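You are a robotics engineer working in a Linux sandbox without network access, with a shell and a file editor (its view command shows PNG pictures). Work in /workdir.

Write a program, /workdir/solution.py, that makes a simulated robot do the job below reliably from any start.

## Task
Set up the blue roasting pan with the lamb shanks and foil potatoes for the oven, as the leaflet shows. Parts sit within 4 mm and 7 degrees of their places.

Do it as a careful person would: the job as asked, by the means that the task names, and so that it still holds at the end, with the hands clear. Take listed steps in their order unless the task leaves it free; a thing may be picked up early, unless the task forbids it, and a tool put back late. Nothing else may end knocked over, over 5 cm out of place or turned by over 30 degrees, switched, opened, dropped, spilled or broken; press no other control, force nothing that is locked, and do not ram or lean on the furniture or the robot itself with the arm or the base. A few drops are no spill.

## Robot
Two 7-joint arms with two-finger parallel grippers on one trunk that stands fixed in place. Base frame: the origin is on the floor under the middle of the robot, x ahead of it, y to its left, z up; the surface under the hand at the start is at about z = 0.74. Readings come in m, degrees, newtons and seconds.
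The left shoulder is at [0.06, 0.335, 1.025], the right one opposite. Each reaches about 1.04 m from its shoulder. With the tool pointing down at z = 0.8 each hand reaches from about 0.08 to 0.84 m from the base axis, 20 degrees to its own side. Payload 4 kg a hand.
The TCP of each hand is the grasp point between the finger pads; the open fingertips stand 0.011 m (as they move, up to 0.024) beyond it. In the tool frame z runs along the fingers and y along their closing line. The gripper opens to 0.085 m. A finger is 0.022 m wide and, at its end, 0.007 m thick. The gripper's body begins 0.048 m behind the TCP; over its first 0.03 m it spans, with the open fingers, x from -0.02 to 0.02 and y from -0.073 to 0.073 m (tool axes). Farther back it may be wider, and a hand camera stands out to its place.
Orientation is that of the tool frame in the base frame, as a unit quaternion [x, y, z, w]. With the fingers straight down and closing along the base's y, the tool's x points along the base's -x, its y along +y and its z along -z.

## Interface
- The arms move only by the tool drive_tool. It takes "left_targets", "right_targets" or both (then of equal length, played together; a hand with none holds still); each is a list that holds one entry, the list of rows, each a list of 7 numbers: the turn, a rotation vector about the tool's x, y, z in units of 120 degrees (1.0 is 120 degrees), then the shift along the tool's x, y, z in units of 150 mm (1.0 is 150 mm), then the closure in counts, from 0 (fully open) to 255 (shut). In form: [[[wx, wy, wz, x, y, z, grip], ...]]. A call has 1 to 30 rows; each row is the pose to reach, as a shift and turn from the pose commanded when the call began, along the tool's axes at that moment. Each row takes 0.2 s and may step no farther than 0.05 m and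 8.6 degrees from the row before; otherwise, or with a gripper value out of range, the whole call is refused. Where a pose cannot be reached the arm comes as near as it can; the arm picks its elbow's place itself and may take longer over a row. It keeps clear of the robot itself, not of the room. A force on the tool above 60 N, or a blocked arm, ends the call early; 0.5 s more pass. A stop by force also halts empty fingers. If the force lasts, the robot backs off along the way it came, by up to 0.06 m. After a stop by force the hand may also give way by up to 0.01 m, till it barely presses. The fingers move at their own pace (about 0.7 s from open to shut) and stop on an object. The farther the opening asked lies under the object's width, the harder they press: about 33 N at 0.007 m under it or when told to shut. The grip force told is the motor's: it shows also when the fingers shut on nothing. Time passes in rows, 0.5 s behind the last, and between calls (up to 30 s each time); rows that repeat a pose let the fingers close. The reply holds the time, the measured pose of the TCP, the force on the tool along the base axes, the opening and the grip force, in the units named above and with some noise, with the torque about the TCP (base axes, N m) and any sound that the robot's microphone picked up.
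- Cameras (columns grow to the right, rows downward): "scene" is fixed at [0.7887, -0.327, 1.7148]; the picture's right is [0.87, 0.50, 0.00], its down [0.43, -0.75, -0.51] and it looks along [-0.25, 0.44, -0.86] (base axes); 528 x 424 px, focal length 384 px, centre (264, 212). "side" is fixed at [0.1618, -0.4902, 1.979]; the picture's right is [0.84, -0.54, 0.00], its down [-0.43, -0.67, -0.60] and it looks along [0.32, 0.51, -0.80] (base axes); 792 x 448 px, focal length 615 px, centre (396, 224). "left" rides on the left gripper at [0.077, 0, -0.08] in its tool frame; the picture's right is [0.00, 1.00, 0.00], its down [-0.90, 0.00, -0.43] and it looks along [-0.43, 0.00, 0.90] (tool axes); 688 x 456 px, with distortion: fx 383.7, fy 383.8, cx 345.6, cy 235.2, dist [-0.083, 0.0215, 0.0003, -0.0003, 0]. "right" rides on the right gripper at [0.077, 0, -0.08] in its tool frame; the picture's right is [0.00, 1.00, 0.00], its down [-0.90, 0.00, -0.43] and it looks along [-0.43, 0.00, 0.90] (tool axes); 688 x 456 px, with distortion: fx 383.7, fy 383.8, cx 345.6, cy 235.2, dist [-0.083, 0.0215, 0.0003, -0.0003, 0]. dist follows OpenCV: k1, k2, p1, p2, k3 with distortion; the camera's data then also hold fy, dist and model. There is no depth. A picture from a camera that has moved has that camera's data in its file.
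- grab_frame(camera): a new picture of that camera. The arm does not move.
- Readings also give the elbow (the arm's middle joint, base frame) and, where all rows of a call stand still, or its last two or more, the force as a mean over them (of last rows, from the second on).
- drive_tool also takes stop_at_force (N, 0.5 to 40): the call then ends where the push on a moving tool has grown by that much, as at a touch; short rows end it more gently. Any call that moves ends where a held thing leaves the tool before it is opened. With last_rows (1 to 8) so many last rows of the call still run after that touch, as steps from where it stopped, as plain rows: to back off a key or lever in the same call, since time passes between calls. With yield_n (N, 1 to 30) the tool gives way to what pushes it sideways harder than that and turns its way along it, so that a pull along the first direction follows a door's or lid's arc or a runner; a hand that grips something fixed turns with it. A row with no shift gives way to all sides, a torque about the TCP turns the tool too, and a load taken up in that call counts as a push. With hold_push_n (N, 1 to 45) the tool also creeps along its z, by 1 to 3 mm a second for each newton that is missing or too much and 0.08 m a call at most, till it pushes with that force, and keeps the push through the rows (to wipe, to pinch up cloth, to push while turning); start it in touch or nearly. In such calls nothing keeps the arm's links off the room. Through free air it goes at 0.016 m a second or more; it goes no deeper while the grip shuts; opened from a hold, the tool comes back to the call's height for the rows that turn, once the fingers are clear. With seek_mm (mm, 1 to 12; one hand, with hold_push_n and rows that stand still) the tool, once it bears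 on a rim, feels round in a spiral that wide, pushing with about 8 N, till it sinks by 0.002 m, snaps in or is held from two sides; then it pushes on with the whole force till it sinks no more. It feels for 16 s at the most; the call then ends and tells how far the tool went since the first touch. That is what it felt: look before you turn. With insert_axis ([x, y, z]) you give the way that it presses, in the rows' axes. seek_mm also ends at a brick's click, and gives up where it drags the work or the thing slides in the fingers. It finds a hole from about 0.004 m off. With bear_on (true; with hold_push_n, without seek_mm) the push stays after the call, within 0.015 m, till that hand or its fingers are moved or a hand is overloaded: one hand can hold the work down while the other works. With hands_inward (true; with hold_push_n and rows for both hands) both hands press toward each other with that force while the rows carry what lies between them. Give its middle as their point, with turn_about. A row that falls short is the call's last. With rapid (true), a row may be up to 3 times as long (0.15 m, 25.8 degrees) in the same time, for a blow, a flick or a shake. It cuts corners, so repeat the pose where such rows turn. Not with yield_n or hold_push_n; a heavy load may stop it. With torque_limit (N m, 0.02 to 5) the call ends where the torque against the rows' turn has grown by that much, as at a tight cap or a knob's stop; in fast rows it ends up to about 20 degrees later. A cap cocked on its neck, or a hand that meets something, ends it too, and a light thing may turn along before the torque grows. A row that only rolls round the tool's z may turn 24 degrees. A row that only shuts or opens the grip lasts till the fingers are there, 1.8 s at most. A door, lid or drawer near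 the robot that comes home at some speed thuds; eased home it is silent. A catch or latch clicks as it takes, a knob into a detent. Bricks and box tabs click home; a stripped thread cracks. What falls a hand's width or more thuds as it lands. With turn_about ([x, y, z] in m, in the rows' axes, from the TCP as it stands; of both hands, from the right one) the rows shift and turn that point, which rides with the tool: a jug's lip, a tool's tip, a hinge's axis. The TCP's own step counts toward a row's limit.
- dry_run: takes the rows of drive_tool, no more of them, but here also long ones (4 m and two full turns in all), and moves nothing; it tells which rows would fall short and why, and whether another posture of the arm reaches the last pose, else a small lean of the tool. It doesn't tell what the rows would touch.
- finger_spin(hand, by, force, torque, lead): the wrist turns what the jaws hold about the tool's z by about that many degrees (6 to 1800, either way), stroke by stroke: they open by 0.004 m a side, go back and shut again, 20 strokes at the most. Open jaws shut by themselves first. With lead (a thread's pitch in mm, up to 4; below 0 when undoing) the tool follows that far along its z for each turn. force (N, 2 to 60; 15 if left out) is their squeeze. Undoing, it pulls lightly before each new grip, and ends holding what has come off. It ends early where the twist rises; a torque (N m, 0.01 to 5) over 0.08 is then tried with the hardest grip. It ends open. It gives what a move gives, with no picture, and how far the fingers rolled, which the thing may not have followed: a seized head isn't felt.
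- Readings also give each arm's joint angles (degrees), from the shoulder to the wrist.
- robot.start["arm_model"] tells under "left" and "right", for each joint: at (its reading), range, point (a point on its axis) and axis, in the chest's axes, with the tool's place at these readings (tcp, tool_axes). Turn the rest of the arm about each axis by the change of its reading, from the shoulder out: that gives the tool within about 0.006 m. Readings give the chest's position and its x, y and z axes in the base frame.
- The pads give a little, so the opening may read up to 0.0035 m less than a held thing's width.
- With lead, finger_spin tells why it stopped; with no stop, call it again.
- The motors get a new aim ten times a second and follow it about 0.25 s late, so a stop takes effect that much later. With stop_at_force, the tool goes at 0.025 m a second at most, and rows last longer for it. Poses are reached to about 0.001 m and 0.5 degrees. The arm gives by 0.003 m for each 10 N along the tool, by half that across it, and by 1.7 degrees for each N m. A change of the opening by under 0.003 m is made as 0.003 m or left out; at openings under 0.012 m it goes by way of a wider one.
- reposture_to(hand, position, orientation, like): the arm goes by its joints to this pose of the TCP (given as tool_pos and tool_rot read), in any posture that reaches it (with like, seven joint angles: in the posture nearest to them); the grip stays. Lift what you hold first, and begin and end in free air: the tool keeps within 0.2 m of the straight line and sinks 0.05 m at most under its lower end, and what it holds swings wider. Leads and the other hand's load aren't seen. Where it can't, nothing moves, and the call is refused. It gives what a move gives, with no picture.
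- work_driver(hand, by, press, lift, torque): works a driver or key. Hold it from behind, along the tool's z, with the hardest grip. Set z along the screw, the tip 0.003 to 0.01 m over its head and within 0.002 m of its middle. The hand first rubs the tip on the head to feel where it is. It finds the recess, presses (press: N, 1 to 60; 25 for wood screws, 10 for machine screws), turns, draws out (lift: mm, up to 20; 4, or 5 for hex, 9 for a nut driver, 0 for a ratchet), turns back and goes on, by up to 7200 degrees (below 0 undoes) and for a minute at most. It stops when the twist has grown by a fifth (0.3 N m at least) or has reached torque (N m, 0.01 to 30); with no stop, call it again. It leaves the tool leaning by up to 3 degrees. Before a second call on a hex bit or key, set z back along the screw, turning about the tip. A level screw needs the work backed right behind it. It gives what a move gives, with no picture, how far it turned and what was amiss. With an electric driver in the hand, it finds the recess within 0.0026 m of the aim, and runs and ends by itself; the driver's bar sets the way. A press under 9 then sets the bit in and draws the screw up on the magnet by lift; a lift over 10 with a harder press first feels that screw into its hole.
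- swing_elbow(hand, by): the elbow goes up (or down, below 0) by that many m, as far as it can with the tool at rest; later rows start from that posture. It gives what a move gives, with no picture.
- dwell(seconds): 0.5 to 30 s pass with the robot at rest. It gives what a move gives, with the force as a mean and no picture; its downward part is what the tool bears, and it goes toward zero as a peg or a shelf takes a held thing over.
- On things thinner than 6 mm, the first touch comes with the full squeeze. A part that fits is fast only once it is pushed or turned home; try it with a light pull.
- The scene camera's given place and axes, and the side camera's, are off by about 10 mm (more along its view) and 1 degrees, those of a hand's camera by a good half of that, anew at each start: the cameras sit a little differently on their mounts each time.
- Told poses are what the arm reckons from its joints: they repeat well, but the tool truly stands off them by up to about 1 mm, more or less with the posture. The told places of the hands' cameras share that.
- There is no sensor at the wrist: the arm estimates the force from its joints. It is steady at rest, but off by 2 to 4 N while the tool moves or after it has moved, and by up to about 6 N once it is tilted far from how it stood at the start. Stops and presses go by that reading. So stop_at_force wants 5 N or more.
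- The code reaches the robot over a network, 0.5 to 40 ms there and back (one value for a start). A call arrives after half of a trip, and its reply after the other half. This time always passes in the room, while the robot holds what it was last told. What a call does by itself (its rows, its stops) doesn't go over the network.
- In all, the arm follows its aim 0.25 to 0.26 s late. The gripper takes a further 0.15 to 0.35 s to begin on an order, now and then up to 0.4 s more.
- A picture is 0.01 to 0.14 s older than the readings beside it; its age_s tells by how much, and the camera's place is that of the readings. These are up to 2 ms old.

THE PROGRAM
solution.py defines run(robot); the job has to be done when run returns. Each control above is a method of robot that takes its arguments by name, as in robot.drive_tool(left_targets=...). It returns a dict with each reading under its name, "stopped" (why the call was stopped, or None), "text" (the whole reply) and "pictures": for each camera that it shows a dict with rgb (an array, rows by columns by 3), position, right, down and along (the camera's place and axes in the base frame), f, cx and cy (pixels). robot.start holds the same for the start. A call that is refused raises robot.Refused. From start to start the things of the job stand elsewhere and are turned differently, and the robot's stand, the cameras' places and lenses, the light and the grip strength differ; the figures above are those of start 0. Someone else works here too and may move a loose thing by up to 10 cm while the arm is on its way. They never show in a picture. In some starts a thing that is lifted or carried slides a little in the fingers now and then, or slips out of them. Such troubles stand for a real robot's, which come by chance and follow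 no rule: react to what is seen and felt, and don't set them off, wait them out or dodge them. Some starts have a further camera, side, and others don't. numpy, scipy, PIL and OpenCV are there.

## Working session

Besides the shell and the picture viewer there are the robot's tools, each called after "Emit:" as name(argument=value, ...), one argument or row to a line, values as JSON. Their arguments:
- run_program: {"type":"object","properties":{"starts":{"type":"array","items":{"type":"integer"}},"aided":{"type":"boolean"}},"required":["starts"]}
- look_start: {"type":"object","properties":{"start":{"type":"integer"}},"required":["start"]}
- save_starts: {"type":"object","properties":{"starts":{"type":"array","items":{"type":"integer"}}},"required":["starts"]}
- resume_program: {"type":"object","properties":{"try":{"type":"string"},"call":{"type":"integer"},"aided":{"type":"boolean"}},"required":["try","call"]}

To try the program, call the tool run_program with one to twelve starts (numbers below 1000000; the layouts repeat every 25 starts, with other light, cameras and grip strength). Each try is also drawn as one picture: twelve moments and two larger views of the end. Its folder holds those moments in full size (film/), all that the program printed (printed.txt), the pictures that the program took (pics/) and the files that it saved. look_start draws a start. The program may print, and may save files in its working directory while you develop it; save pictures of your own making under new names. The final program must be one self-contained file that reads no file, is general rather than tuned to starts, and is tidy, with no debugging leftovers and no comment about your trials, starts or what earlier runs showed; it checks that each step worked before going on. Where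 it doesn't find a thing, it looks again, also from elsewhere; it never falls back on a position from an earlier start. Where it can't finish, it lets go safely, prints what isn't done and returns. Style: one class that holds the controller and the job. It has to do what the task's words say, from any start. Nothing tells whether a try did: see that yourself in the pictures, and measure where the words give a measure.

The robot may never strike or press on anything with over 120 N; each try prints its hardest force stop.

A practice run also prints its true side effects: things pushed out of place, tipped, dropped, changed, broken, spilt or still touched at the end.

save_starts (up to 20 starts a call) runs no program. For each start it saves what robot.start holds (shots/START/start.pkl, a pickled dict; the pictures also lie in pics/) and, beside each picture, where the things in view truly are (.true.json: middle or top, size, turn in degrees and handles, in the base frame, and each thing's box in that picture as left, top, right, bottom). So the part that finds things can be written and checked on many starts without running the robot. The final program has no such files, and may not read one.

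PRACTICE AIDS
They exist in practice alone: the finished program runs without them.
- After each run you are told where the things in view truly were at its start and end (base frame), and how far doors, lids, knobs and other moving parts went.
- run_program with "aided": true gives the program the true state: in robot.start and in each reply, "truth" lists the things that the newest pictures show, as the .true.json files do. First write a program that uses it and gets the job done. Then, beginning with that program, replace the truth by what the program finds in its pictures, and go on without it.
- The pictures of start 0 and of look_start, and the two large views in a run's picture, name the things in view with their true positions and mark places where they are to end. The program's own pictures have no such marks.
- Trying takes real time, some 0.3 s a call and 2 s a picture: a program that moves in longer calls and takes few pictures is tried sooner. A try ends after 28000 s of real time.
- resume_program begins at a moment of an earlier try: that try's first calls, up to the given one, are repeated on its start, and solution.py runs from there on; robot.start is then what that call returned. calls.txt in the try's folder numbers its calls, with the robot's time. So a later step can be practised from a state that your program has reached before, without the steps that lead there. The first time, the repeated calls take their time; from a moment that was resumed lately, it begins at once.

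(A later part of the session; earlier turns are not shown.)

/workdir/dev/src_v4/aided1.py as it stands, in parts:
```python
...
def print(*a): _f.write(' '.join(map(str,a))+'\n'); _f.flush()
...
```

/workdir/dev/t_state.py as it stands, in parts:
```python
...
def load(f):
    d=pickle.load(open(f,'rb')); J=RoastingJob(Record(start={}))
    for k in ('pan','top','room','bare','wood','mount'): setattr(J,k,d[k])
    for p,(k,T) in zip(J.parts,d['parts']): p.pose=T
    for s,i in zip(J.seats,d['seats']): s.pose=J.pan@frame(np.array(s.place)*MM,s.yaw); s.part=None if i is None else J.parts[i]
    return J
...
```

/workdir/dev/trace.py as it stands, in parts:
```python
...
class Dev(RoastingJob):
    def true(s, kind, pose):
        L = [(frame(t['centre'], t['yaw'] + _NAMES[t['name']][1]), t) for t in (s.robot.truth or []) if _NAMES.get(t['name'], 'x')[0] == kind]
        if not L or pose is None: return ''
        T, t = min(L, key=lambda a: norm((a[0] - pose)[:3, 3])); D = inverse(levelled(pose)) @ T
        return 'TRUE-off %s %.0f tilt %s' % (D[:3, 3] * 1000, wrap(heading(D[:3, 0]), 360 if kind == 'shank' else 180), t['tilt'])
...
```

```bash
cd /workdir; sed -n 420,740p src/p5_job.py; cat dev/trace.py; cat dev/o2.sh; cat dev/t_state.py dev/sub.py
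```

```text
    def book(self, part):
        for seat in self.open_seats(part):
            seat.part = part if self.sits(part, seat, SNUG if seat.tries < 6 else FAIR) else None

    # ------------------------------------------------------------ planning

    def plan(self, part, goals, grips=None, ignoring=()):
        """The easiest way to take a part and to let it go at one of the goals, or None if there is no room."""
        kind = KINDS[part.kind]
        flips = [frame(yaw=yaw) for yaw in ((0, 180) if kind.stencil.twofold else (0,))]
        start = steadied(kind, part.pose)
        options = []
        for grip, flip, goal, other_flip in itertools.product(grips or kind.grips, flips, goals, flips):
            pick, place = start @ flip @ grip.pose, goal @ other_flip @ grip.pose
            if not all(reachable(pose) and reachable(raised(pose, 0.075), 0.025) for pose in (pick, place)):
                continue
            turns = twist(pick), twist(place)
            if norm(turns, np.inf) < TWIST and (not grips or abs(turns[0] - turns[1]) < 45):
                cost = grip.cost + 0.05 * norm(turns, 1) + 40 * sum(grip is failed for failed in part.failed)
                options.append(Record(cost=cost, grip=grip, hold=flip @ grip.pose, pick=pick, place=place, goal=goal))
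        around = self.obstacles(part, *ignoring)
        own = placed(start, kind.solids)
        lowest = min(piece.corners[:, 2].min() for piece in own)
        before = around + own + placed(frame([*start[:2, 3], lowest]), [box((-90, 90), (-90, 90), (-20, 0))])
        best = Record(cost=np.inf)
        for option in sorted(options, key=lambda option: option.cost):
            if option.cost >= best.cost:
                break
            after, letting_go = around + placed(option.goal, kind.solids), raised(option.place, option.grip.drop)
            cost, option.release = roomiest(letting_go, option.grip, after, self.leeway)
            option.cost += cost
            if option.cost < best.cost:
                cost, option.opening = roomiest(option.pick, option.grip, before, self.leeway)
                option.cost += cost
            if option.cost < best.cost:
                lifts = [raised(pose, rise) for pose in (option.pick, letting_go) for rise in (0.012, 0.03)]
                option.cost += crowding(lifts, option.grip.width, around, self.leeway) / 2
                best = min(best, option, key=lambda option: option.cost)
        return best if best.cost < np.inf else None

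    def plan_into(self, part, seat, ignoring=()):
        """The plan for a seat, if no loose part lies in it."""
        kind = KINDS[part.kind]
        loose = solids_of(other for other in self.others(part, *ignoring) if not self.seat_of(other))
        if gap(apply(seat.pose, surface(kind.solids, 6 * MM)), loose) < -self.leeway - 0.6 * MM:
            return None
        return self.plan(part, [seat.pose], ignoring=ignoring)

    def clearance(self, part, pose):
        return gap(apply(pose, surface(KINDS[part.kind].solids, 12 * MM)), self.obstacles(part)[1:], 0.07)

    def turn_to_go(self, part):
        """How far a shank has to be turned to point as the leaflet shows; the other parts fit either way round."""
        return 0 if KINDS[part.kind].stencil.twofold else wrap(heading(self.pan[:3, 0]) - heading(part.pose[:3, 0]))

    def bare_spots(self, part, turn=0):
        """The two nearest poses on the bare top at which a part, turned by so much, has room all round it."""
        wood = cv2.blur(np.nan_to_num(self.bare.cells).astype(np.float32), (9, 9)) > 0.5
        margins = cv2.distanceTransform(np.pad(wood, 1).astype(np.uint8), cv2.DIST_L2, 3)[1:-1, 1:-1] * CELL
        kind, corner = KINDS[part.kind], np.array([self.bare.xs[0], self.bare.ys[0]])
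        flat, points = resting(kind, frame(yaw=turn) @ part.pose, TABLE), surface(kind.solids, 12 * MM)

        def free(spot):
            cells = np.clip((apply(spot, points)[:, :2] - corner) // CELL, 0, np.array(wood.shape) - 1).astype(int)
            return margins[tuple(cells.T)].min() > 0.025 and self.clearance(part, spot) > 0.033

        places = itertools.product(np.arange(self.top.front + 0.14, self.pan[0, 3] + 0.05, 0.025),
                                   np.arange(self.top.right + 0.1, self.top.left - 0.12, 0.025), [flat[2, 3]])
        spots = [moved_to(flat, place) for place in places]
        spots = [spot for spot in spots if apart(spot, part.pose) > 0.06]
        return list(itertools.islice(filter(free, sorted(spots, key=lambda spot: apart(spot, part.pose))), 2))

    # ------------------------------------------------------------ handling

    def holding(self, plan):
        return self.reply["left_opening"] > 0.25 * plan.grip.width

    def firm(self, plan):
        """Whether the fingers still hold the part where it has the planned width."""
        return abs(self.reply["left_opening"] - plan.grip.width) < 0.002 + 0.1 * plan.grip.width

    def back_off(self):
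        self.move(self.tool() @ frame([0, 0, -HOVER]), step=0.012)

    def close_in(self, part, plan):
        """Brings the fingers to a part, unless a look from close by shows that it has been moved."""
        kind = KINDS[part.kind]
        self.opening = plan.opening
        self.travel(plan.pick @ frame([0, 0, -HOVER]))
        if angle_between(self.tool(), plan.pick) > 6:
            return False
        if kind.fitted or not self.in_pan(part.pose):
            picture = self.snap()
            pose, match = self.measure(part, part.pose, [picture])
            if match < LIKELY * kind.match or apart(pose, part.pose) > 9 * MM:
                return False
            part.pose = self.measure(part, part.pose, [part.picture, picture], level=True)[0]
            plan.pick = steadied(kind, part.pose) @ plan.hold
        self.move(plan.pick @ frame([0, 0, -0.04]))
        self.move(plan.pick, stop_at_force=10)
        return True

    def take(self, part, plan):
        if self.close_in(part, plan):
            if norm((self.tool() - plan.pick)[:3, 3]) < 4 * MM:
                self.set_fingers(0)
                if self.firm(plan):
                    self.held = part, plan
                    return True
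                self.set_fingers(plan.opening)
            self.back_off()
        part.failed.append(plan.grip)
        return False

    def carry(self, part, plan, place):
        """Brings what the hand holds to above a place, higher if it dangles; False if it has slipped out."""
        load = apply(inverse(plan.hold), surface(KINDS[part.kind].solids, 12 * MM))

        def lifted(pose):
            height = TABLE + CARRY + (0 if self.firm(plan) else 0.06)
            return raised(pose, max(0, height - apply(pose, load)[:, 2].min()))

        for _ in range(4):
            arrived = self.move(lifted(self.tool())) and self.holding(plan) and self.travel(lifted(place), load)
            if arrived or not self.holding(plan):
                break
        return arrived and self.holding(plan)

    def lower(self, part, plan, place, drop=0):
        """Lowers what the hand holds until it bears, or to the drop above that; False if it stays too high."""
        def short():
            return self.tool()[2, 3] - place[2, 3]

        kind = KINDS[part.kind]
        bottom = raised(place, -2 * MM if kind.fitted else -6 * MM)
        arrived = self.move(raised(place, drop or 8 * MM), stop_at_force=8)
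        if drop:
            return short() < drop + 4 * MM
        if arrived:
            self.move(bottom, step=1.6 * MM, stop_at_force=6)
        if short() > 2.5 * MM and self.holding(plan):
            if not (kind.fitted and self.in_pan(place)):
                self.move(bottom, step=1.6 * MM, stop_at_force=7)
            elif short() < 9 * MM:
                down = (self.tool()[:3, :3].T @ [0, 0, -1]).tolist()
                self.drive([self.tool()] * 2, hold_push_n=12, seek_mm=4, insert_axis=down)
        if short() > 9 * MM:
            return False
        if not kind.fitted and self.holding(plan):
            # What has slid in leaning fingers bears early, and lies aside by a matching amount.
            slide = UP - place[2, 1] * place[:3, 1]
            aside = shifted(place, slide / slide[2] * short())
            self.drive([raised(self.tool(), 3 * MM), raised(aside, 3 * MM), raised(aside, 1.5 * MM)])
        return True

    def let_go(self, part, plan, opening):
        part.pose = self.tool() @ inverse(plan.hold)
        self.set_fingers(min(max(opening, self.reply["left_opening"] + 3.3 * MM), OPEN))
        self.held = None
        self.back_off()

    def put_back(self, part, plan):
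        """Sets what the hand holds down where it came from, or on the bare top if that was the pan."""
        spots = self.bare_spots(part) if self.in_pan(part.pose) else []
        place = shifted(plan.pick, (spots[0] - part.pose)[:3, 3]) if spots else plan.pick
        if self.carry(part, plan, place):
            self.lower(part, plan, place)
        self.let_go(part, plan, plan.opening)

    def check(self, part):
        """Looks what has come of handling a part."""
        self.track_pan()
        self.locate(part)

    def transfer(self, part, plan):
        """Lifts a part to its goal, and looks where it has come to lie."""
        if self.take(part, plan):
            above = self.carry(part, plan, plan.place) and self.firm(plan)
            if above and KINDS[part.kind].entry and self.in_pan(plan.goal):
                way = [plan.goal @ step @ inverse(plan.goal) @ plan.place for step in KINDS[part.kind].entry]
                self.slide_through(way, stop_at_force=12)
            if above and self.lower(part, plan, plan.place, plan.grip.drop) or not self.holding(plan):
                self.let_go(part, plan, plan.release)
            else:
                part.failed.append(plan.grip)
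                self.put_back(part, plan)
        self.check(part)

    def draw(self, part, goals, grips):
        """Slides a part to one of the goals without lifting it clear; False if there is no room for that."""
        plan = self.plan(part, goals, grips)
        if plan is None:
            return False
        if self.take(part, plan):
            way = [raised(plan.pick, 1.5 * MM), raised(plan.place, 1.5 * MM), raised(plan.place, 0.5 * MM)]
            self.slide_through(way, stop_at_force=20)
            self.let_go(part, plan, plan.release)
        self.check(part)
        return True

    def nudge(self, part, seat):
        """Slides home a part that lies flat and just off its seat; False if it cannot be done."""
        kind = KINDS[part.kind]
        near = apart(part.pose, seat.pose) < 15 * MM and abs(part.pose - seat.pose)[2, 3] < 4 * MM
        return near and len(kind.pinches) > 0 and seat.tries % 4 > 0 and self.draw(part, [seat.pose], kind.pinches)

    def put_aside(self, part):
        """Moves a part to where it has room, and turns a shank a good part of its way.

        One that cannot be lifted is drawn to where it has more room, or is nearer.
        """
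        for turn in dict.fromkeys(np.clip(self.turn_to_go(part), -limit, limit) for limit in (90, 45, 0)):
            plan = self.plan(part, self.bare_spots(part, turn))
            if plan:
                self.transfer(part, plan)
                return True
        if not KINDS[part.kind].drags or self.in_pan(part.pose):
            return False
        ways = [[shifted(levelled(part.pose), distance * towards(angle)) for distance in (0.03, 0.06, 0.09)]
                for angle in range(-180, 180, 45)]
        goals = [way[-1] for way in ways if min(self.clearance(part, pose) for pose in way) > -2 * MM]
        goals.sort(key=lambda goal: 0.4 * norm(goal[:3, 3] - SHOULDER) - self.clearance(part, goal))
        return any(self.draw(part, [goal], KINDS[part.kind].drags) for goal in goals[:3])

    def stand_up(self, part):
        """Rolls a thin part that lies flat on its side back on to its foot; False if there is no room for that."""
        kind = KINDS[part.kind]
        if posture_of(kind, part.pose) is kind or askew(kind, part.pose) > 4:
            return False
        arc = kind.side.arc @ frame(yaw=heading(-part.pose[:3, 2]) - 90)[:3, :3].T
        plan = self.plan(part, [shifted(steadied(kind, part.pose), arc[-1] + [0, 0, 2 * MM])], kind.side.presses)
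        if plan is None:
            return False
        if self.close_in(part, plan):
            if not self.move(raised(plan.pick, -5.5 * MM), step=1 * MM, stop_at_force=5):
                self.move(raised(self.tool(), -2.2 * MM))
            self.drive([shifted(self.tool(), shift) for shift in arc])
            self.back_off()
        self.check(part)
        return True

    # ------------------------------------------------------------ the steps

    def fill_seats(self):
        while self.open_seats():
            self.work_on(self.open_seats()[0])

    def work_on(self, seat):
        """Makes one attempt at a seat: the nearest thing to do for it is done, and its outcome is measured."""
        seat.tries += 1
        if seat.tries > 14:
            raise Stuck(f"the {seat.kind} will not go into its place")
        loose = [part for part in self.parts if part.kind == seat.kind and not self.seat_of(part)]
        part = min(loose, key=lambda part: (not self.in_pan(part.pose), apart(part.pose, seat.pose)))
        if len(loose) > 1 and not self.in_pan(part.pose):
            part = self.easiest(loose, seat)
        if self.last_seen is not part:
            self.locate(part)
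        if self.seat_of(part):
            return
        if KINDS[part.kind].fitted and tilt(part.pose) > 6 and (self.stand_up(part) or self.put_aside(part)):
            return
        if not self.nudge(part, seat):
            plan = self.plan_into(part, seat)
            if plan:
                self.transfer(part, plan)
            elif not self.make_way(part, seat):
                self.leeway += MM
                self.last_seen = None
                return
        self.leeway = BRUSH

    def easiest(self, parts, seat):
        """The part to take next: the one nearest to the wall, unless another is much easier to take."""
        parts = sorted(parts, key=lambda part: -part.pose[1, 3])
        costs = []
        for part in parts:
            plan = self.plan_into(part, seat)
            costs.append(plan.cost if plan else 1000 + 100 * len(part.failed) + part.pose[1, 3])
            if costs[-1] < 130:
                break
        return parts[np.argmin(costs)]

    def make_way(self, part, seat):
        """Moves a part to where it is easier to take, or else moves what is in the way; False if nothing can be."""
        spots, ideal = self.bare_spots(part), self.bare_spots(part, self.turn_to_go(part))
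        stand_ins = [Record(kind=part.kind, pose=spot, failed=[]) for spot in ideal]
        if any(self.plan_into(stand_in, seat, [part]) for stand_in in stand_ins):
            if self.put_aside(part):
                return True

            def freed(others):
                return self.plan(part, spots, ignoring=others)
        else:
            def freed(others):
                return self.plan_into((stand_ins + [part])[0], seat, others + [part])

        def distance(other):
            return min(apart(other.pose, part.pose), apart(other.pose, seat.pose))

        near = [other for other in self.others(part)
                if distance(other) < 0.18 and not (KINDS[other.kind].fitted and self.seat_of(other))]
        near.sort(key=lambda other: (self.seat_of(other) is not None, distance(other)))
        for other in [other for other in near if freed([other])] or (near if freed(near) else []):
            self.locate(other)
            if self.put_aside(other):
                return True
        return False

    def review(self):
        """Looks at both halves of the pan once more; a part that has shifted loses its seat."""
        self.track_pan()
        for y in (0.076, -0.077):
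            self.refresh(self.look_at(apply(self.pan, [0, y, 0.028])), self.parts)


def run(robot):
    RoastingJob(robot).run()


# ======================= DEV ONLY =======================
import pickle as _pk, time as _time
np.set_printoptions(precision=1, suppress=True, linewidth=200)
_f = open('dev.txt', 'w')
_NAMES={'pan divider':('divider',90),'bone rest':('rest',0),'potato rack':('rack',90),'lamb shank':('shank',0),'foil-wrapped potato':('potato',0),'blue roasting pan':('pan',90)}
def log(*a): _f.write(' '.join(map(str, a)) + '\n'); _f.flush()
class Spy:
    def __init__(s, robot): s.r = robot; s.start = robot.start; s.Refused = robot.Refused; s.n = 0; s.truth = robot.start.get('truth'); s.t = 0; s.hook = None; s.pics = []
    def __getattr__(s, name):
        def call(**k):
            o = getattr(s.r, name)(**k); s.n += 1; s.truth = o.get('truth', s.truth); s.t = o.get('time_s', s.t)
            if s.hook: s.hook(name)
            for l in o['text'].split('\n'):
                if not l.startswith(('time_s','left_','right_','chest','left joints','right joints','taken','stops so')) and l.strip(): log('      !', s.n, l[:190])
            return o
        return call
class Dev(RoastingJob):
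    def true(s, kind, pose):
        L = [(frame(t['centre'], t['yaw'] + _NAMES[t['name']][1]), t) for t in (s.robot.truth or []) if _NAMES.get(t['name'], 'x')[0] == kind]
        if not L or pose is None: return ''
        T, t = min(L, key=lambda a: norm((a[0] - pose)[:3, 3])); D = inverse(levelled(pose)) @ T
        return 'TRUE-off %s %.0f tilt %s' % (D[:3, 3] * 1000, wrap(heading(D[:3, 0]), 360 if kind == 'shank' else 180), t['tilt'])
    def at(s, pose):
        return 'None' if pose is None else '%s %.1f%s' % ((pose - s.pan)[:3, 3] * 1000, heading(pose[:3, 0]), ' T%.0f' % tilt(pose) if 2 < tilt(pose) < 120 else '')
    def name(s, part): return '%s%d' % (part.kind, [p is part for p in s.parts].index(True))
    def L(s, *a): log('%3d t=%.0f' % (s.robot.n, s.robot.t), *a)
    def snap(s):
        p = super().snap(); s.robot.pics.append((s.robot.n, sys._getframe(1).f_code.co_name + '/' + sys._getframe(2).f_code.co_name, s.robot.truth, s.tool(), s.reply['left_opening']))
        _pk.dump(s.robot.pics, open('log.pkl', 'wb')); return p
    def calibrate(s):
        super().calibrate(); s.L('pan', s.pan[:2, 3] * 1000, round(heading(s.pan[:3, 0]), 2), s.true('pan', s.pan), 'mount', s.mount[:3, 3] * 1000); _pk.dump((s.mount, s.pan, s.wood), open('cal.pkl', 'wb'))
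    def measure_rim(s, guess):
        r = super().measure_rim(guess); s.L('    rim', None if r is None else (r - guess)[:2, 3] * 1000, '' if r is None else '%.2f' % wrap(heading(r[:3, 0]) - heading(guess[:3, 0])), s.true('pan', r)); return r
    def track_pan(s):
        old = s.pan; super().track_pan()
        if s.pan is not old: s.L('PAN-SLID', (s.pan - old)[:2, 3] * 1000, '%.2f' % wrap(heading(s.pan[:3, 0]) - heading(old[:3, 0])), s.true('pan', s.pan))
    def survey(s):
        super().survey(); s.dump('survey'); s.L('top', round(s.top.front - s.pan[0, 3], 3), round(s.top.left - s.pan[1, 3], 3), [(p.kind, s.at(p.pose)) for p in s.parts])
    def measure(s, part, guess, pictures, tumbled=False, level=False):
        r = super().measure(part, guess, pictures, tumbled, level); c = sys._getframe(1).f_code.co_name
        if c in ('<genexpr>', '<listcomp>', 'measure_tumbled'): pass
        elif c != 'attempt': s.L('   ', c, s.name(part), len(pictures), s.at(r[0]), 'm%.2f' % r[1], s.true(part.kind, r[0]))
        else: s._m.append((r[1], r[0]))
        return r
    def recognise(s, part, pictures, area, certainty, *a):
        s._m = []; r = super().recognise(part, pictures, area, certainty, *a)
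        m = [x for x, p in s._m if p is r]; o = [x for x, p in s._m if r is None or apart(p, r) > 0.008]
        s.L('    see', s.name(part), len(pictures), certainty, s.at(r), 'm%.2f other %.2f' % (max(m + [0]), max(o + [0])), s.true(part.kind, r)); return r
    def take(s, part, plan):
        z = plan.grip.pose[:3, 2]
        s.L('take', s.name(part), 'c%.0f d%.0f x%d w%.0f o%.0f r%.0f (%d,%d)' % (plan.cost, plan.grip.drop * 1000, plan.grip.point[0], plan.grip.width * 1000, plan.opening * 1000, plan.release * 1000, round(math.degrees(math.asin(z[0]))), round(math.degrees(math.asin(z[1])))), '->', s.at(plan.place @ inverse(plan.hold)))
        r = super().take(part, plan); s.L('  took' if r else '  NOT-TAKEN', s.reply['left_opening'], s.true(part.kind, s.tool() @ inverse(plan.hold))); return r
    def carry(s, part, plan, place):
        r = super().carry(part, plan, place); s.L('  carried' if r else '  SLIPPED', s.reply['left_opening'], s.at(s.tool()), s.true(part.kind, s.tool() @ inverse(plan.hold))); return r
    def lower(s, part, plan, place, drop=0):
        r = super().lower(part, plan, place, drop); s.L('  lowered' if r else '  BLOCKED', (s.tool() - place)[:3, 3] * 1000, s.reply['left_force'], s.reply['left_opening'], s.true(part.kind, place @ inverse(plan.hold))); return r
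    def book(s, part):
        super().book(part); seat = s.seat_of(part)
        if seat: s.L('SEATED', s.name(part), seat.place, (inverse(seat.pose) @ part.pose)[:3, 3] * 1000, s.true(part.kind, seat.pose))
    def measure_tumbled(s, part, *a):
        r = super().measure_tumbled(part, *a); s.L('  tumbled', s.name(part), s.at(r), s.true(part.kind, r)); return r
    def stand_up(s, part):
        s.L('STAND-UP?', s.name(part), s.at(part.pose)); r = super().stand_up(part); s.L('STAND-UP', r, s.at(part.pose), s.true(part.kind, part.pose)); return r
    def let_go(s, part, plan, opening):
        super().let_go(part, plan, opening); s.L('  released', s.reply['left_opening'], s.true(part.kind, plan.place @ inverse(plan.hold)))
    def watch(s, name):
        for t in s.robot.truth or []:
            if t['name'] not in _NAMES or s.pan is None: continue
            for seat in s.seats:
                if seat.kind == _NAMES[t['name']][0] and norm(seat.pose[:2, 3] - t['centre'][:2]) < 0.012 and seat.part:
                    c = np.array(t['centre']); old = getattr(seat, 'c', c); seat.c = c
                    if norm(c - old) > 0.0012: s.L('      PUSHED', seat.kind, seat.place, (c - old) * 1000, name, sys._getframe(3).f_code.co_name, sys._getframe(4).f_code.co_name, sys._getframe(5).f_code.co_name)
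    def dump(s, tag):
        _pk.dump(dict(pan=s.pan, top=s.top, room=s.room, bare=s.bare, wood=s.wood, mount=s.mount, parts=[(p.kind, p.pose) for p in s.parts], seats=[None if t.part is None else [p is t.part for p in s.parts].index(True) for t in s.seats]), open('state_%s.pkl' % tag, 'wb'))
    def final(s):
        out = []
        pan = [t for t in s.robot.start.get('truth', []) + (s.robot.truth or []) if t['name'] == 'blue roasting pan']
        for seat in s.seats:
            if pan and hasattr(seat, 'c'): out.append('%s(%.0f,%.0f)' % (seat.kind[:3], *((seat.c[:2] - pan[-1]['centre'][:2]) * 1000 - seat.place[:2])))
        log('FINAL', *out)
    def make_way(s, part, seat): s.L('MAKE-WAY', s.name(part)); s.dump(s.robot.n); return super().make_way(part, seat)
    def work_on(s, seat):
        s.rounds = getattr(s, 'rounds', 0) + 1
        if s.rounds > 45 or _time.process_time() > 400: raise Stuck('watchdog')
        s.L('== seat', seat.kind, seat.place, 'try', seat.tries + 1, 'cpu %.0f' % _time.process_time()); super().work_on(seat)
import sys
def run(robot):
    job = Dev(Spy(robot)); job.robot.hook = job.watch; job.run(); job.final(); log('END t', job.robot.t, 'calls', job.robot.n, 'pics', len(job.robot.pics), 'open', len(job.open_seats()), 'tries', [s.tries for s in job.seats])
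#!/bin/bash
cd /workdir; dev/odd.sh $(cd runs; ls -d $1_*) | grep -v "held thing left\|== seat\|first touch" | sed 's/SLIPPED.*/SLIP/; s/ drive_tool.*//' | cut -c1-125 | awk '/^####/{printf "\n%s",$2; next} /^FINAL|^END/{printf "\n   %s",$0; next} {printf " |%s",$0}'; echo
from lib import *
exec(open('/workdir/src/p5_job.py').read())
from t_plan import desc
def load(f):
    d=pickle.load(open(f,'rb')); J=RoastingJob(Record(start={}))
    for k in ('pan','top','room','bare','wood','mount'): setattr(J,k,d[k])
    for p,(k,T) in zip(J.parts,d['parts']): p.pose=T
    for s,i in zip(J.seats,d['seats']): s.pose=J.pan@frame(np.array(s.place)*MM,s.yaw); s.part=None if i is None else J.parts[i]
    return J
if __name__=='__main__':
    for f in sorted(glob.glob('/workdir/runs/014_*/state_survey.pkl')):
        J=load(f); t=time.time()
        print(f[14:25],[(p.kind[:3],[tuple(((s-J.pan)[:2,3]*1000).round().astype(int).tolist()) for s in J.bare_spots(p)][:1]) for p in J.parts if p.kind!='potato' or p is J.parts[3]],round(time.time()-t,1))
def sub(p,*pairs):
    p='/workdir/src/'+[f for f in __import__('os').listdir('/workdir/src') if f.startswith(p)][0] if '/' not in p else p
    s=open(p).read()
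    for a,b in pairs:
        if isinstance(a,tuple):
            i=s.index(a[0]); j=s.index(a[1],i); s=s[:i]+b+s[j:]
        else:
            assert a in s,a
            s=s.replace(a,b)
    open(p,'w').write(s)
```

```bash
cd /workdir; ls runs | tail -30; ls runs/031_start416; grep -n "" runs/031_start416/dev.txt | sed -n 1,140p | cut -c1-200 | grep -v "    see\|   refresh\|   refine"
```

```text
026_start314
026_start316
026_start317
026_start319
026_start320
026_start322
026_start323
027_start319
028_start308
028_start314
028_start316
028_start319
028_start405
028_start409
028_start411
028_start414
028_start416
028_start422
028_start423
028_start424
029_start308
030_start416
031_start119
031_start213
031_start316
031_start323
031_start409
031_start416
031_start422
031_start424
cal.pkl
calls.txt
dev.txt
film
film.png
log.pkl
pics
printed.txt
solution.py
state_102.pkl
state_124.pkl
state_129.pkl
state_134.pkl
state_139.pkl
state_144.pkl
state_149.pkl
state_154.pkl
state_171.pkl
state_176.pkl
state_181.pkl
state_186.pkl
state_191.pkl
state_survey.pkl
1: 13 t=30 pan [680.1 365.1] 0.39 TRUE-off [-0.1 -0.1 21. ] -0 tilt 0 mount [5.5 0.3 9.3]
11: 25 t=44 top -0.462 0.406 [('rack', '[ 215.  -314.5   24.5] 4.1'), ('shank', '[ 72.7 390.5  25.2] 1.5'), ('shank', '[-264.4  111.3   24. ] -6.1'), ('potato', '[-126.8 -378.    19. ] 21.3'), ('potat
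12: 25 t=44 == seat divider (0, 0, 22) try 1 cpu 16
15: 27 t=62 take divider8 c8 d0 x0 w3 o20 r20 (0,0) -> [ 0.  0. 22.] -179.6
16: 30 t=69     close_in divider8 1 [-242.4  -50.7   16.4] 93.9 m0.87 TRUE-off [-0.4 -0.2  0.6] -1 tilt 0
17: 30 t=69     close_in divider8 2 [-242.6  -50.7   17. ] 93.9 m0.81 TRUE-off [-0.5 -0.5  0. ] -1 tilt 0
18: 33 t=73   took 0.0028 TRUE-off [-1.  -0.  -0.4] 0 tilt 0
19: 35 t=78   carried 0.0028 [  0.6  -0.9 114.1] 0.1 TRUE-off [-0.3  0.3 -1. ] -0 tilt 0
20: 38 t=85   lowered [ 0.9 -0.3  0.9] [-2.0, 0.9, 4.4] 0.0032 TRUE-off [-0.9  1.1  0. ] -0 tilt 0
21: 40 t=88   released 0.02 TRUE-off [-0.9  1.1  0. ] -0 tilt 0
22: 42 t=89     rim [-0.5  0.2] 0.07 TRUE-off [ 0.4 -0.3 21. ] -0 tilt 0
25: 44 t=90 SEATED divider8 (0, 0, 22) [ 0.9 -0.1 -0.4] TRUE-off [ 0.9 -1.1  0. ] -0 tilt 0
26: 44 t=90 == seat rest (46, 76, 21) try 1 cpu 18
29: 46 t=93 take rest7 c10 d0 x0 w4 o20 r20 (0,0) -> [45.5 76.3 21. ] 90.4
30: 48 t=96     close_in rest7 1 [-182.5  249.6   17.3] 78.5 m0.84 TRUE-off [-0.8  0.5 -1.3] -0 tilt 0
31: 48 t=96     close_in rest7 2 [-182.9  249.7   16. ] 78.1 m0.68 TRUE-off [-0.9  0.   0. ] -0 tilt 0
32: 51 t=101   took 0.0041 TRUE-off [-1.1  0.3 -0.4] -0 tilt 0
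33: 53 t=105   carried 0.0041 [ 44.5  74.8 122.3] 89.9 TRUE-off [ 0.1 -0.3 -3.2] 0 tilt 0
34:      ! 55 stopped in row 6 (left hand): the force on the tool changed by as much as was asked; the commanded pose now lies on the row's line, as far along as the tool got
35:      ! 56 the left tool went since the first touch: [0.0007, 0.0009, -0.0001]
36: 56 t=127   lowered [1.7 1.2 3.3] [-10.5, -1.0, 9.8] 0.0041 TRUE-off [ 0.6 -0.4  0. ] -1 tilt 1
37: 58 t=131   released 0.02 TRUE-off [ 0.6 -0.4  0. ] -1 tilt 0
38: 60 t=135     rim [-0.   0.4] -0.11 TRUE-off [-0.1 -0.5 21. ] -0 tilt 0
42: 62 t=136 SEATED rest7 (46, 76, 21) [ 0.4 -0.7  1.5] TRUE-off [ 0.6 -0.4  0. ] -1 tilt 0
43: 62 t=136 == seat rack (0, -77, 28) try 1 cpu 19
46: 64 t=139 take rack0 c16 d0 x0 w18 o40 r40 (34,-9) -> [  0.5 -77.   28. ] 0.4
47: 66 t=142     close_in rack0 1 [ 215.1 -314.4   24.6] 4.1 m0.93 TRUE-off [-0.2 -0.7 -1.6] -0 tilt 0
48: 66 t=142     close_in rack0 2 [ 215.5 -314.4   23. ] 4.1 m0.84 TRUE-off [-0.7 -0.6  0. ] -0 tilt 0
49: 69 t=146   took 0.0176 TRUE-off [-0.3 -0.3  0.6] 0 tilt 0
50: 71 t=152   carried 0.0176 [ -6.4 -75.8 133.2] -14.6 TRUE-off [-0.4 -0.6  0.8] -0 tilt 0
51: 73 t=157   lowered [ 0.6  0.3 -1.2] [-0.9, -1.7, 0.6] 0.0176 TRUE-off [ 0.4 -1.1  0. ] -0 tilt 0
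52: 75 t=160   released 0.0396 TRUE-off [ 0.4 -1.1  0. ] -0 tilt 0
53: 77 t=162     rim [-0.3  0.6] 0.10 TRUE-off [ 0.2 -0.7 21. ] -0 tilt 0
54: 77 t=162 PAN-SLID [-0.3  0.6] 0.10 TRUE-off [ 0.2 -0.7 21. ] -0 tilt 0
58: 79 t=163 SEATED rack0 (0, -77, 28) [ 0.7 -0.6  1.1] TRUE-off [ 0.6 -1.7  0. ] -0 tilt 0
59: 79 t=163 == seat shank (0, 109, 29) try 1 cpu 20
62: 81 t=168 take shank2 c49 d0 x-24 w56 o74 r74 (0,30) -> [ -0.9 109.   29. ] 0.5
63: 83 t=172     close_in shank2 1 [-265.2  112.9   24.5] -6.0 m0.72 TRUE-off [ 0.5 -1.5 -0.5] -0 tilt 0
64: 83 t=172     close_in shank2 2 [-265.3  112.8   24. ] -5.3 m0.58 TRUE-off [ 0.6 -1.4  0. ] -1 tilt 0
65: 86 t=177   took 0.054 TRUE-off [ 0.3 -0.2 -1.2] -1 tilt 0
66: 88 t=181   carried 0.054 [-25.1 100.7 116.5] 0.2 TRUE-off [ 0.3 -0.3 -2. ] -0 tilt 0
67:      ! 90 stopped in row 9 (left hand): the force on the tool changed by as much as was asked; the commanded pose now lies on the row's line, as far along as the tool got
68: 91 t=188   lowered [ 0.3 -1.2  2.8] [0.4, -0.8, -3.6] 0.054 TRUE-off [ 1.1 -1.7  1. ] -0 tilt 0
69: 93 t=191   released 0.0743 TRUE-off [ 1.1 -1.7  0. ] -0 tilt 0
70: 95 t=193     rim [ 0.1 -0.2] -0.03 TRUE-off [ 0.1 -0.5 21. ] -0 tilt 0
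74: 97 t=195 SEATED shank2 (0, 109, 29) [ 1.  -0.6  0. ] TRUE-off [ 1.1 -1.7  0. ] -0 tilt 0
75: 97 t=195 == seat shank (0, 43, 29) try 1 cpu 23
77:102 t=202   tumbled shank1 [ 73.6 389.8  26.1] 0.5 TRUE-off [-0.4 -0.5 -1.1] -0 tilt 44
78:102 t=202 MAKE-WAY shank1
79:102 t=202 take shank1 c169 d0 x41 w18 o34 r34 (15,38) -> [-221.7  239.4   24. ] 0.5
80:104 t=206     close_in shank1 1 [ 74.8 390.3  26.7] -1.1 m0.65 TRUE-off [-1.6 -1.  -1.7] 1 tilt 44
81:104 t=206     close_in shank1 2 [ 73.6 389.7  26.1] 0.3 m0.64 TRUE-off [-0.4 -0.4 -1.1] -0 tilt 44
82:107 t=211   took 0.02 TRUE-off [ 1.2 -0.6 -1.6] -0 tilt 44
83:109 t=216   carried 0.0164 [-187.4  234.9  118.7] -10.0 TRUE-off [ 35.2  29.7 -35.4] -61 tilt 105
84:      ! 110 stopped in row 1 (left hand): the force on the tool changed by as much as was asked; the commanded pose now lies on the row's line, as far along as the tool got
85:      ! 111 stopped in row 4 (left hand): the force on the tool changed by as much as was asked; the commanded pose now lies on the row's line, as far along as the tool got
86:111 t=218   BLOCKED [-2.2  5.6 75.7] [1.4, -0.8, -1.8] 0.0164 TRUE-off [31.2 36.6 41. ] -59 tilt 106
87:      ! 113 stopped in row 17 (left hand): the held thing left the tool; the commanded pose is now the measured one
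88:113 t=223   SLIPPED 0.0 [109.6 379.7 117. ] -9.6 TRUE-off [ 46.2   1.9 -80.3] 4 tilt 150
89:115 t=226   released 0.034 TRUE-off [ 220.7 -134.     5. ] -0 tilt 0
90:117 t=229     rim [-0.  -0.3] -0.05 TRUE-off [ 0.3 -0.4 21. ] -0 tilt 0
93:124 t=236   tumbled shank1 [118.8 392.3  25.3] 4.4 TRUE-off [ 0.4  0.  -1.3] -0 tilt 150
94:124 t=236 == seat shank (0, 43, 29) try 2 cpu 27
95:124 t=236 MAKE-WAY shank1
96:124 t=236 == seat shank (0, 43, 29) try 3 cpu 29
98:129 t=244   tumbled shank1 [118.9 392.1  25.5] 4.3 T2 TRUE-off [ 0.4  0.2 -1.5] -0 tilt 150
99:129 t=244 MAKE-WAY shank1
100:129 t=244 == seat shank (0, 43, 29) try 4 cpu 32
102:134 t=251   tumbled shank1 [118.9 392.4  24.9] 4.6 TRUE-off [ 0.3 -0.1 -0.9] -1 tilt 150
103:134 t=251 MAKE-WAY shank1
104:134 t=251 == seat shank (0, 43, 29) try 5 cpu 36
106:139 t=258   tumbled shank1 [119.  392.4  25.1] 4.5 TRUE-off [ 0.2 -0.1 -1.1] -1 tilt 150
107:139 t=258 MAKE-WAY shank1
108:139 t=258 == seat shank (0, 43, 29) try 6 cpu 40
110:144 t=266   tumbled shank1 [119.2 392.2  25. ] 4.4 TRUE-off [ 0.1  0.1 -1. ] -0 tilt 150
111:144 t=266 MAKE-WAY shank1
112:144 t=266 == seat shank (0, 43, 29) try 7 cpu 44
114:149 t=274   tumbled shank1 [119.  392.   25.4] 4.4 TRUE-off [ 0.3  0.3 -1.4] -0 tilt 150
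115:149 t=274 MAKE-WAY shank1
116:149 t=274 == seat shank (0, 43, 29) try 8 cpu 48
118:154 t=281   tumbled shank1 [119.  392.2  25.4] 4.5 TRUE-off [ 0.2  0.1 -1.4] -1 tilt 150
119:154 t=281 MAKE-WAY shank1
120:154 t=281 == seat shank (0, 43, 29) try 9 cpu 52
122:159 t=288   tumbled shank1 [118.9 392.2  25.8] 4.3 TRUE-off [ 0.3  0.1 -1.8] -0 tilt 150
123:159 t=288 take shank1 c1581 d0 x-24 w56 o60 r60 (10,29) -> [-0.4 43.  29. ] 0.5
124:161 t=293     close_in shank1 1 [119.6 391.5  26.9] 4.6 m0.75 TRUE-off [-0.3  0.9 -2.9] -1 tilt 150
125:161 t=293     close_in shank1 2 [119.6 392.1  25.8] 4.2 m0.66 TRUE-off [-0.3  0.2 -1.8] -0 tilt 150
126:      ! 163 stopped in row 2 (left hand): the force on the tool changed by as much as was asked; the commanded pose now lies on the row's line, as far along as the tool got
127:164 t=299   NOT-TAKEN 0.0601 TRUE-off [ 11.8  30.6 -53.6] -0 tilt 150
128:166 t=302     rim [-0.2 -1.2] -0.06 TRUE-off [ 0.4  0.5 21. ] -0 tilt 0
129:166 t=302 PAN-SLID [-0.2 -1.2] -0.06 TRUE-off [ 0.4  0.5 21. ] -0 tilt 0
131:171 t=307   tumbled shank1 [119.1 393.4  24.4] 4.6 TRUE-off [ 0.3  0.1 -0.4] -1 tilt 150
132:171 t=307 == seat shank (0, 43, 29) try 10 cpu 54
133:171 t=307 MAKE-WAY shank1
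134:171 t=307 == seat shank (0, 43, 29) try 11 cpu 56
136:176 t=314   tumbled shank1 [119.2 393.6  24.6] 4.5 TRUE-off [ 0.2 -0.1 -0.6] -1 tilt 150
137:176 t=314 MAKE-WAY shank1
138:176 t=314 == seat shank (0, 43, 29) try 12 cpu 60
140:181 t=321   tumbled shank1 [119.3 393.1  25.3] 4.4 TRUE-off [ 0.1  0.4 -1.3] -0 tilt 150
```

```bash
cd /workdir; cat dev/t_plan.py; cat dev/t_v.py; cat dev/lib.py; ls shots | head -50; ls shots/16 shots/16/pics
```

```text
from lib import *
exec(open('/workdir/src/p5_job.py').read())
import json
sys.path.insert(0,'/workdir/dev'); from layouts import things
def world(i):
    T=things(i); J=RoastingJob(Record(start={}))
    b=[t for t in T if t['name']=='blue roasting pan']
    if not b: return None
    J.pan=frame([*b[0]['centre'][:2],0.745]); x,y=J.pan[:2,3]
    for s in J.seats: s.pose=J.pan@frame(np.array(s.place)*MM,s.yaw)
    left=y+.406; back=x+.152; J.top=Record(right=y-.56,front=x-.462,left=left,area=(x-.456,x+.345,y-.62,left))
    J.room[1:]=placed(J.pan,PAN_WALLS+PAN_HANDLES)+[box((0,1500),(left/MM+13,left/MM+300),(700,2000)),solid([(back/MM+dx,side/MM,TABLE/MM+dz) for side in (y-.215,left) for dx,dz in ((-4,0),(136,270),(220,0))])]
    xs,ys=np.arange(x-.456,1.06,CELL),np.arange(y-.62,left,CELL); J.bare=Record(xs=xs,ys=ys,cells=np.ones((len(xs),len(ys))))
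    J.bare.cells[:,ys<y-.45]=0; J.bare.cells[np.ix_(abs(xs-x)<.11,abs(ys-y)<.17)]=0
    for t in T:
        if t['name'] in NAMES and NAMES[t['name']][0]!='pan':
            k,a=NAMES[t['name']]; L=[p for p in J.parts if p.kind==k and p.pose is None]
            if L: L[0].pose=frame(t['centre'],t['yaw']+a)
    return J
def desc(J,pl,part):
    h=pl.grip.pose; z=h[:3,2]
    return "d%.0f "%(pl.grip.drop*1000)+'c%.0f x%d w%.0f o%.0f r%.0f (%d,%d)'%(pl.cost,pl.grip.point[0],pl.grip.width*1000,pl.opening*1000,pl.release*1000,round(math.degrees(math.asin(z[0]))),round(math.degrees(math.asin(z[1]))))
if __name__=='__main__':
  for i in map(int,sys.argv[1:]):
    J=world(i)
    if J is None: print(i,'no pan'); continue
    o=[]; t0=time.time()
    for s in J.seats:
        loose=sorted([p for p in J.parts if p.kind==s.kind and p.pose is not None and not J.seat_of(p)],key=lambda p:-p.pose[1,3])
        if not loose:
            p=[p for p in J.parts if p.kind==s.kind and p.pose is None][0]; p.pose=s.pose; s.part=p; o.append('-'); continue
        p=J.easiest(loose,s); pl=J.plan_into(p,s)
        if not pl:
            o.append('!%s wall %.0f yaw %.0f'%(s.kind,(J.top.left-p.pose[1,3])*1000,heading(p.pose[:3,0])))
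            a=next(filter(None,(J.plan(p,J.bare_spots(p,np.clip(J.turn_to_go(p),-l,l))) for l in (90,45,0))),None); o.append('aside '+(desc(J,a,p)+' yaw %.0f'%heading(a.goal[:3,0]) if a else 'none'))
            if a: p.pose=a.goal; c=J.plan_into(p,s); o.append('then '+(desc(J,c,p) if c else 'none'))
            
        elif len(sys.argv)<4 or pl.cost>135: o.append(s.kind[:3]+' '+desc(J,pl,p))
        p.pose=s.pose; s.part=p
    print(i,' | '.join(o),'%.0fs'%(time.time()-t0))
from lib import *
run=sys.argv[1]; ns=list(map(int,sys.argv[4:])); sh=S(run)
sel=[s for s in sh if s['n'] in ns]
mont([pic(s)['rgb'] for s in sel],int(sys.argv[2]),'../view/a.png',float(sys.argv[3]),labels=['%d %s'%(s['n'],s['tag']) for s in sel])
print([s['n'] for s in sh][:60])
import sys,glob,pickle,time
sys.path.insert(0,'/workdir/dev')
for _f in sorted(glob.glob('/workdir/src/p[1-4]_*.py')): exec(compile(open(_f).read(),_f,'exec'))
from data import shots,pic
from mont import mont
np.set_printoptions(precision=2,suppress=True,linewidth=200)
RUNS=['007_start4']+['008_start%d'%i for i in (1,2,3,7,10,13,14,15,21,22)]
NAMES={'pan divider':('divider',90),'bone rest':('rest',0),'potato rack':('rack',90),'lamb shank':('shank',0),'foil-wrapped potato':('potato',0),'blue roasting pan':('pan',90)}
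def S(run): return shots('/workdir/runs/'+run)
def P(s,mount=np.eye(4)):
    p=develop(pic(s),s['tool'],s['opening']); p.pose=p.told@mount; p.s=s; return p
def truths(s,kind): return [(frame(t['centre'],t['yaw']+NAMES[t['name']][1]),t) for t in s['truth'] if NAMES.get(t['name'],'x')[0]==kind]
def overlay(p,T,pieces,solids=(),im=None,col=(0,255,0),sp=0.003,k=2):
    if im is None: im=cv2.resize(np.clip(pic(p.s)['rgb']*1.2,0,255).astype(np.uint8),None,fx=k,fy=k,interpolation=cv2.INTER_CUBIC)
    V=inverse(p.pose)@T
    for pc in pieces:
        pts,_=outline(pc,V,sp); pts=pts[~hidden(pts,inverse(V)[:3,3],solids)]
        for u in pixels(p,apply(V,pts)):
            if abs(u).max()<5000: cv2.circle(im,tuple(int(round(v)) for v in (u*k+(k-1)/2)),1,col,-1)
    return im
0
1
10
11
12
13
14
15
16
17
18
19
2
20
21
22
23
24
25
26
27
28
29
3
30
31
32
33
34
35
36
37
38
39
4
5
6
7
8
9
shots/16:
pics
start.pkl

shots/16/pics:
000_left.json
000_left.png
000_left.true.json
000_right.json
000_right.png
000_right.true.json
000_scene.json
000_scene.png
000_scene.true.json
000_side.json
000_side.png
000_side.true.json
```

```bash
cd /workdir/dev; python3 t_v.py 031_start416 3 0.7 99 104 119 ; cd ..; python3 - <<'E'
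import json
for i in (9,16):
  T=json.load(open(f'/workdir/shots/{i}/pics/000_scene.true.json'))
  T=T if isinstance(T,list) else T.get('things',T)
  for t in T: print(i,t['name'],t.get('centre'),t.get('size'),t.get('yaw'),t.get('tilt'))
E
```

```text
[4, 6, 8, 11, 13, 15, 17, 19, 21, 23, 25, 27, 30, 42, 44, 46, 48, 60, 62, 64, 66, 77, 79, 81, 83, 95, 97, 99, 100, 102, 104, 117, 119, 121, 122, 124, 126, 127, 129, 131, 132, 134, 136, 137, 139, 141, 142, 144, 146, 147, 149, 151, 152, 154, 156, 157, 159, 161, 166, 168]
9 pan divider [0.455, 0.551, 0.762] [0.016, 0.202, 0.044] -156.0 0
9 bone rest [0.454, 0.73, 0.761] [0.116, 0.024, 0.042] 8.0 0
9 potato rack [0.882, 0.185, 0.768] [0.134, 0.194, 0.056] -91.0 0
9 lamb shank [0.627, 0.856, 0.771] [0.159, 0.058, 0.058] 178.0 35
9 lamb shank [0.694, 0.7, 0.779] [0.159, 0.058, 0.058] -3.0 0
9 foil-wrapped potato [0.54, 0.229, 0.764] [0.08, 0.052, 0.048] 97.0 0
9 foil-wrapped potato [0.479, 0.061, 0.764] [0.08, 0.052, 0.048] 170.0 0
9 foil-wrapped potato [0.412, 0.383, 0.764] [0.08, 0.052, 0.048] 37.0 0
9 foil-wrapped potato [0.613, 0.116, 0.764] [0.08, 0.052, 0.048] 50.0 0
9 blue roasting pan [0.68, 0.465, 0.766] [0.34, 0.214, 0.052] -90.0 0
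9 flame ring [0.58, -0.07, 0.746] [0.104, 0.104, 0.012] -90.0 0
9 red meat board [0.693, 0.746, 0.745] [0.178, 0.23, 0.01] -90.0 0
9 gas knob [0.513, -0.16, 0.752] [0.036, 0.036, 0.025] -90.0 0
9 gas jet [0.515, -0.22, 0.749] [0.018, 0.018, 0.019] -90.0 0
9 spill dish [0.736, -0.063, 0.749] [0.138, 0.138, 0.019] -90.0 0
16 pan divider [0.438, 0.314, 0.762] [0.016, 0.202, 0.044] -177.0 0
16 bone rest [0.498, 0.614, 0.761] [0.116, 0.024, 0.042] 78.0 0
16 potato rack [0.895, 0.05, 0.768] [0.134, 0.194, 0.056] 94.0 0
16 lamb shank [0.754, 0.755, 0.77] [0.159, 0.058, 0.058] 0.0 44
16 lamb shank [0.415, 0.477, 0.769] [0.159, 0.058, 0.058] -6.0 0
16 foil-wrapped potato [0.49, 0.152, 0.764] [0.08, 0.052, 0.048] -35.0 0
16 foil-wrapped potato [0.452, -0.049, 0.764] [0.08, 0.052, 0.048] 103.0 0
16 foil-wrapped potato [0.61, 0.14, 0.764] [0.08, 0.052, 0.048] -158.0 0
16 foil-wrapped potato [0.554, -0.012, 0.764] [0.08, 0.052, 0.048] 21.0 0
16 flame ring [0.58, -0.17, 0.746] [0.104, 0.104, 0.012] -90.0 0
16 gas knob [0.513, -0.26, 0.752] [0.036, 0.036, 0.025] -90.0 0
16 blue roasting pan [0.68, 0.365, 0.766] [0.34, 0.214, 0.052] -90.0 0
16 gas jet [0.515, -0.32, 0.749] [0.018, 0.018, 0.019] -90.0 0
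16 red meat board [0.693, 0.645, 0.745] [0.178, 0.23, 0.01] -90.0 0
```

View /workdir/view/a.png

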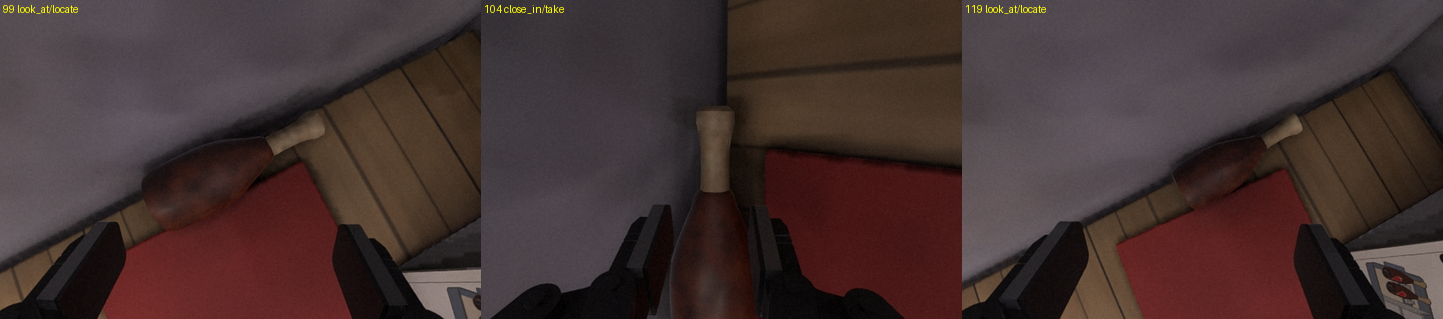

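```bash
cd /workdir/dev; cat t_rim.py; cat data.py; cp -r ../src src_v5
```

```text
from t_state import *
import os
runs=[r for r in sorted(os.listdir('/workdir/runs')) if r[:3]=='028'][:8]
D=[]
for r in runs:
    mount,pan,wood=pickle.load(open('/workdir/runs/%s/cal.pkl'%r,'rb')); sh=S(r)
    k=[i for i,s in enumerate(sh) if 'measure_pan' in s['tag']][0]
    D.append((P(sh[k],mount),pan))
for hx,hy,rad in ((107,150,12),(106,149,12),(105,148,12),(106,150,12),(106,149,16),(106,149,8),(105,149,12)):
    rim=rounded_rectangle(hx,hy,rad,(45.9,46)); R=[]
    for p,pan in D:
        f=fit_outline([p],[rim],[rim],lambda u,pic_: inverse(pic_.pose)@nudged(pan,u),[.01,.01,.003,3,0,0],(40,20,10,5),swell=8*MM,cue=-BLUE_RIM)
        R.append([*f.unknowns[:3]*1000,f.unknowns[3],f.match,f.share])
    print(hx,hy,rad,np.mean(R,0),np.std(R,0))
rim=rounded_rectangle(106,149,12,(45.9,46))
mont([overlay(p,pan,[rim],k=1,sp=0.006) for p,pan in D[:2]],2,'../view/a.png',1.0)
import pickle,glob,json,numpy as np,os
from PIL import Image
def shots(run):
    run=glob.glob(f'/workdir/runs/{run}*')[0] if not os.path.isdir(str(run)) else run
    L=pickle.load(open(run+'/log.pkl','rb'))
    F=[f for f in sorted(glob.glob(run+'/pics/*.png'),key=lambda f:int(os.path.basename(f).split('_')[0])) if not os.path.basename(f).startswith('000')]
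    out=[]
    for l,f in zip(L,F): out.append(dict(n=l[0],tag=l[1],truth=l[2],tool=l[3],opening=l[4],file=f))
    return out
def pic(s):
    p=json.load(open(s['file'][:-3]+'json')); p['rgb']=np.array(Image.open(s['file']).convert('RGB')); return p
```

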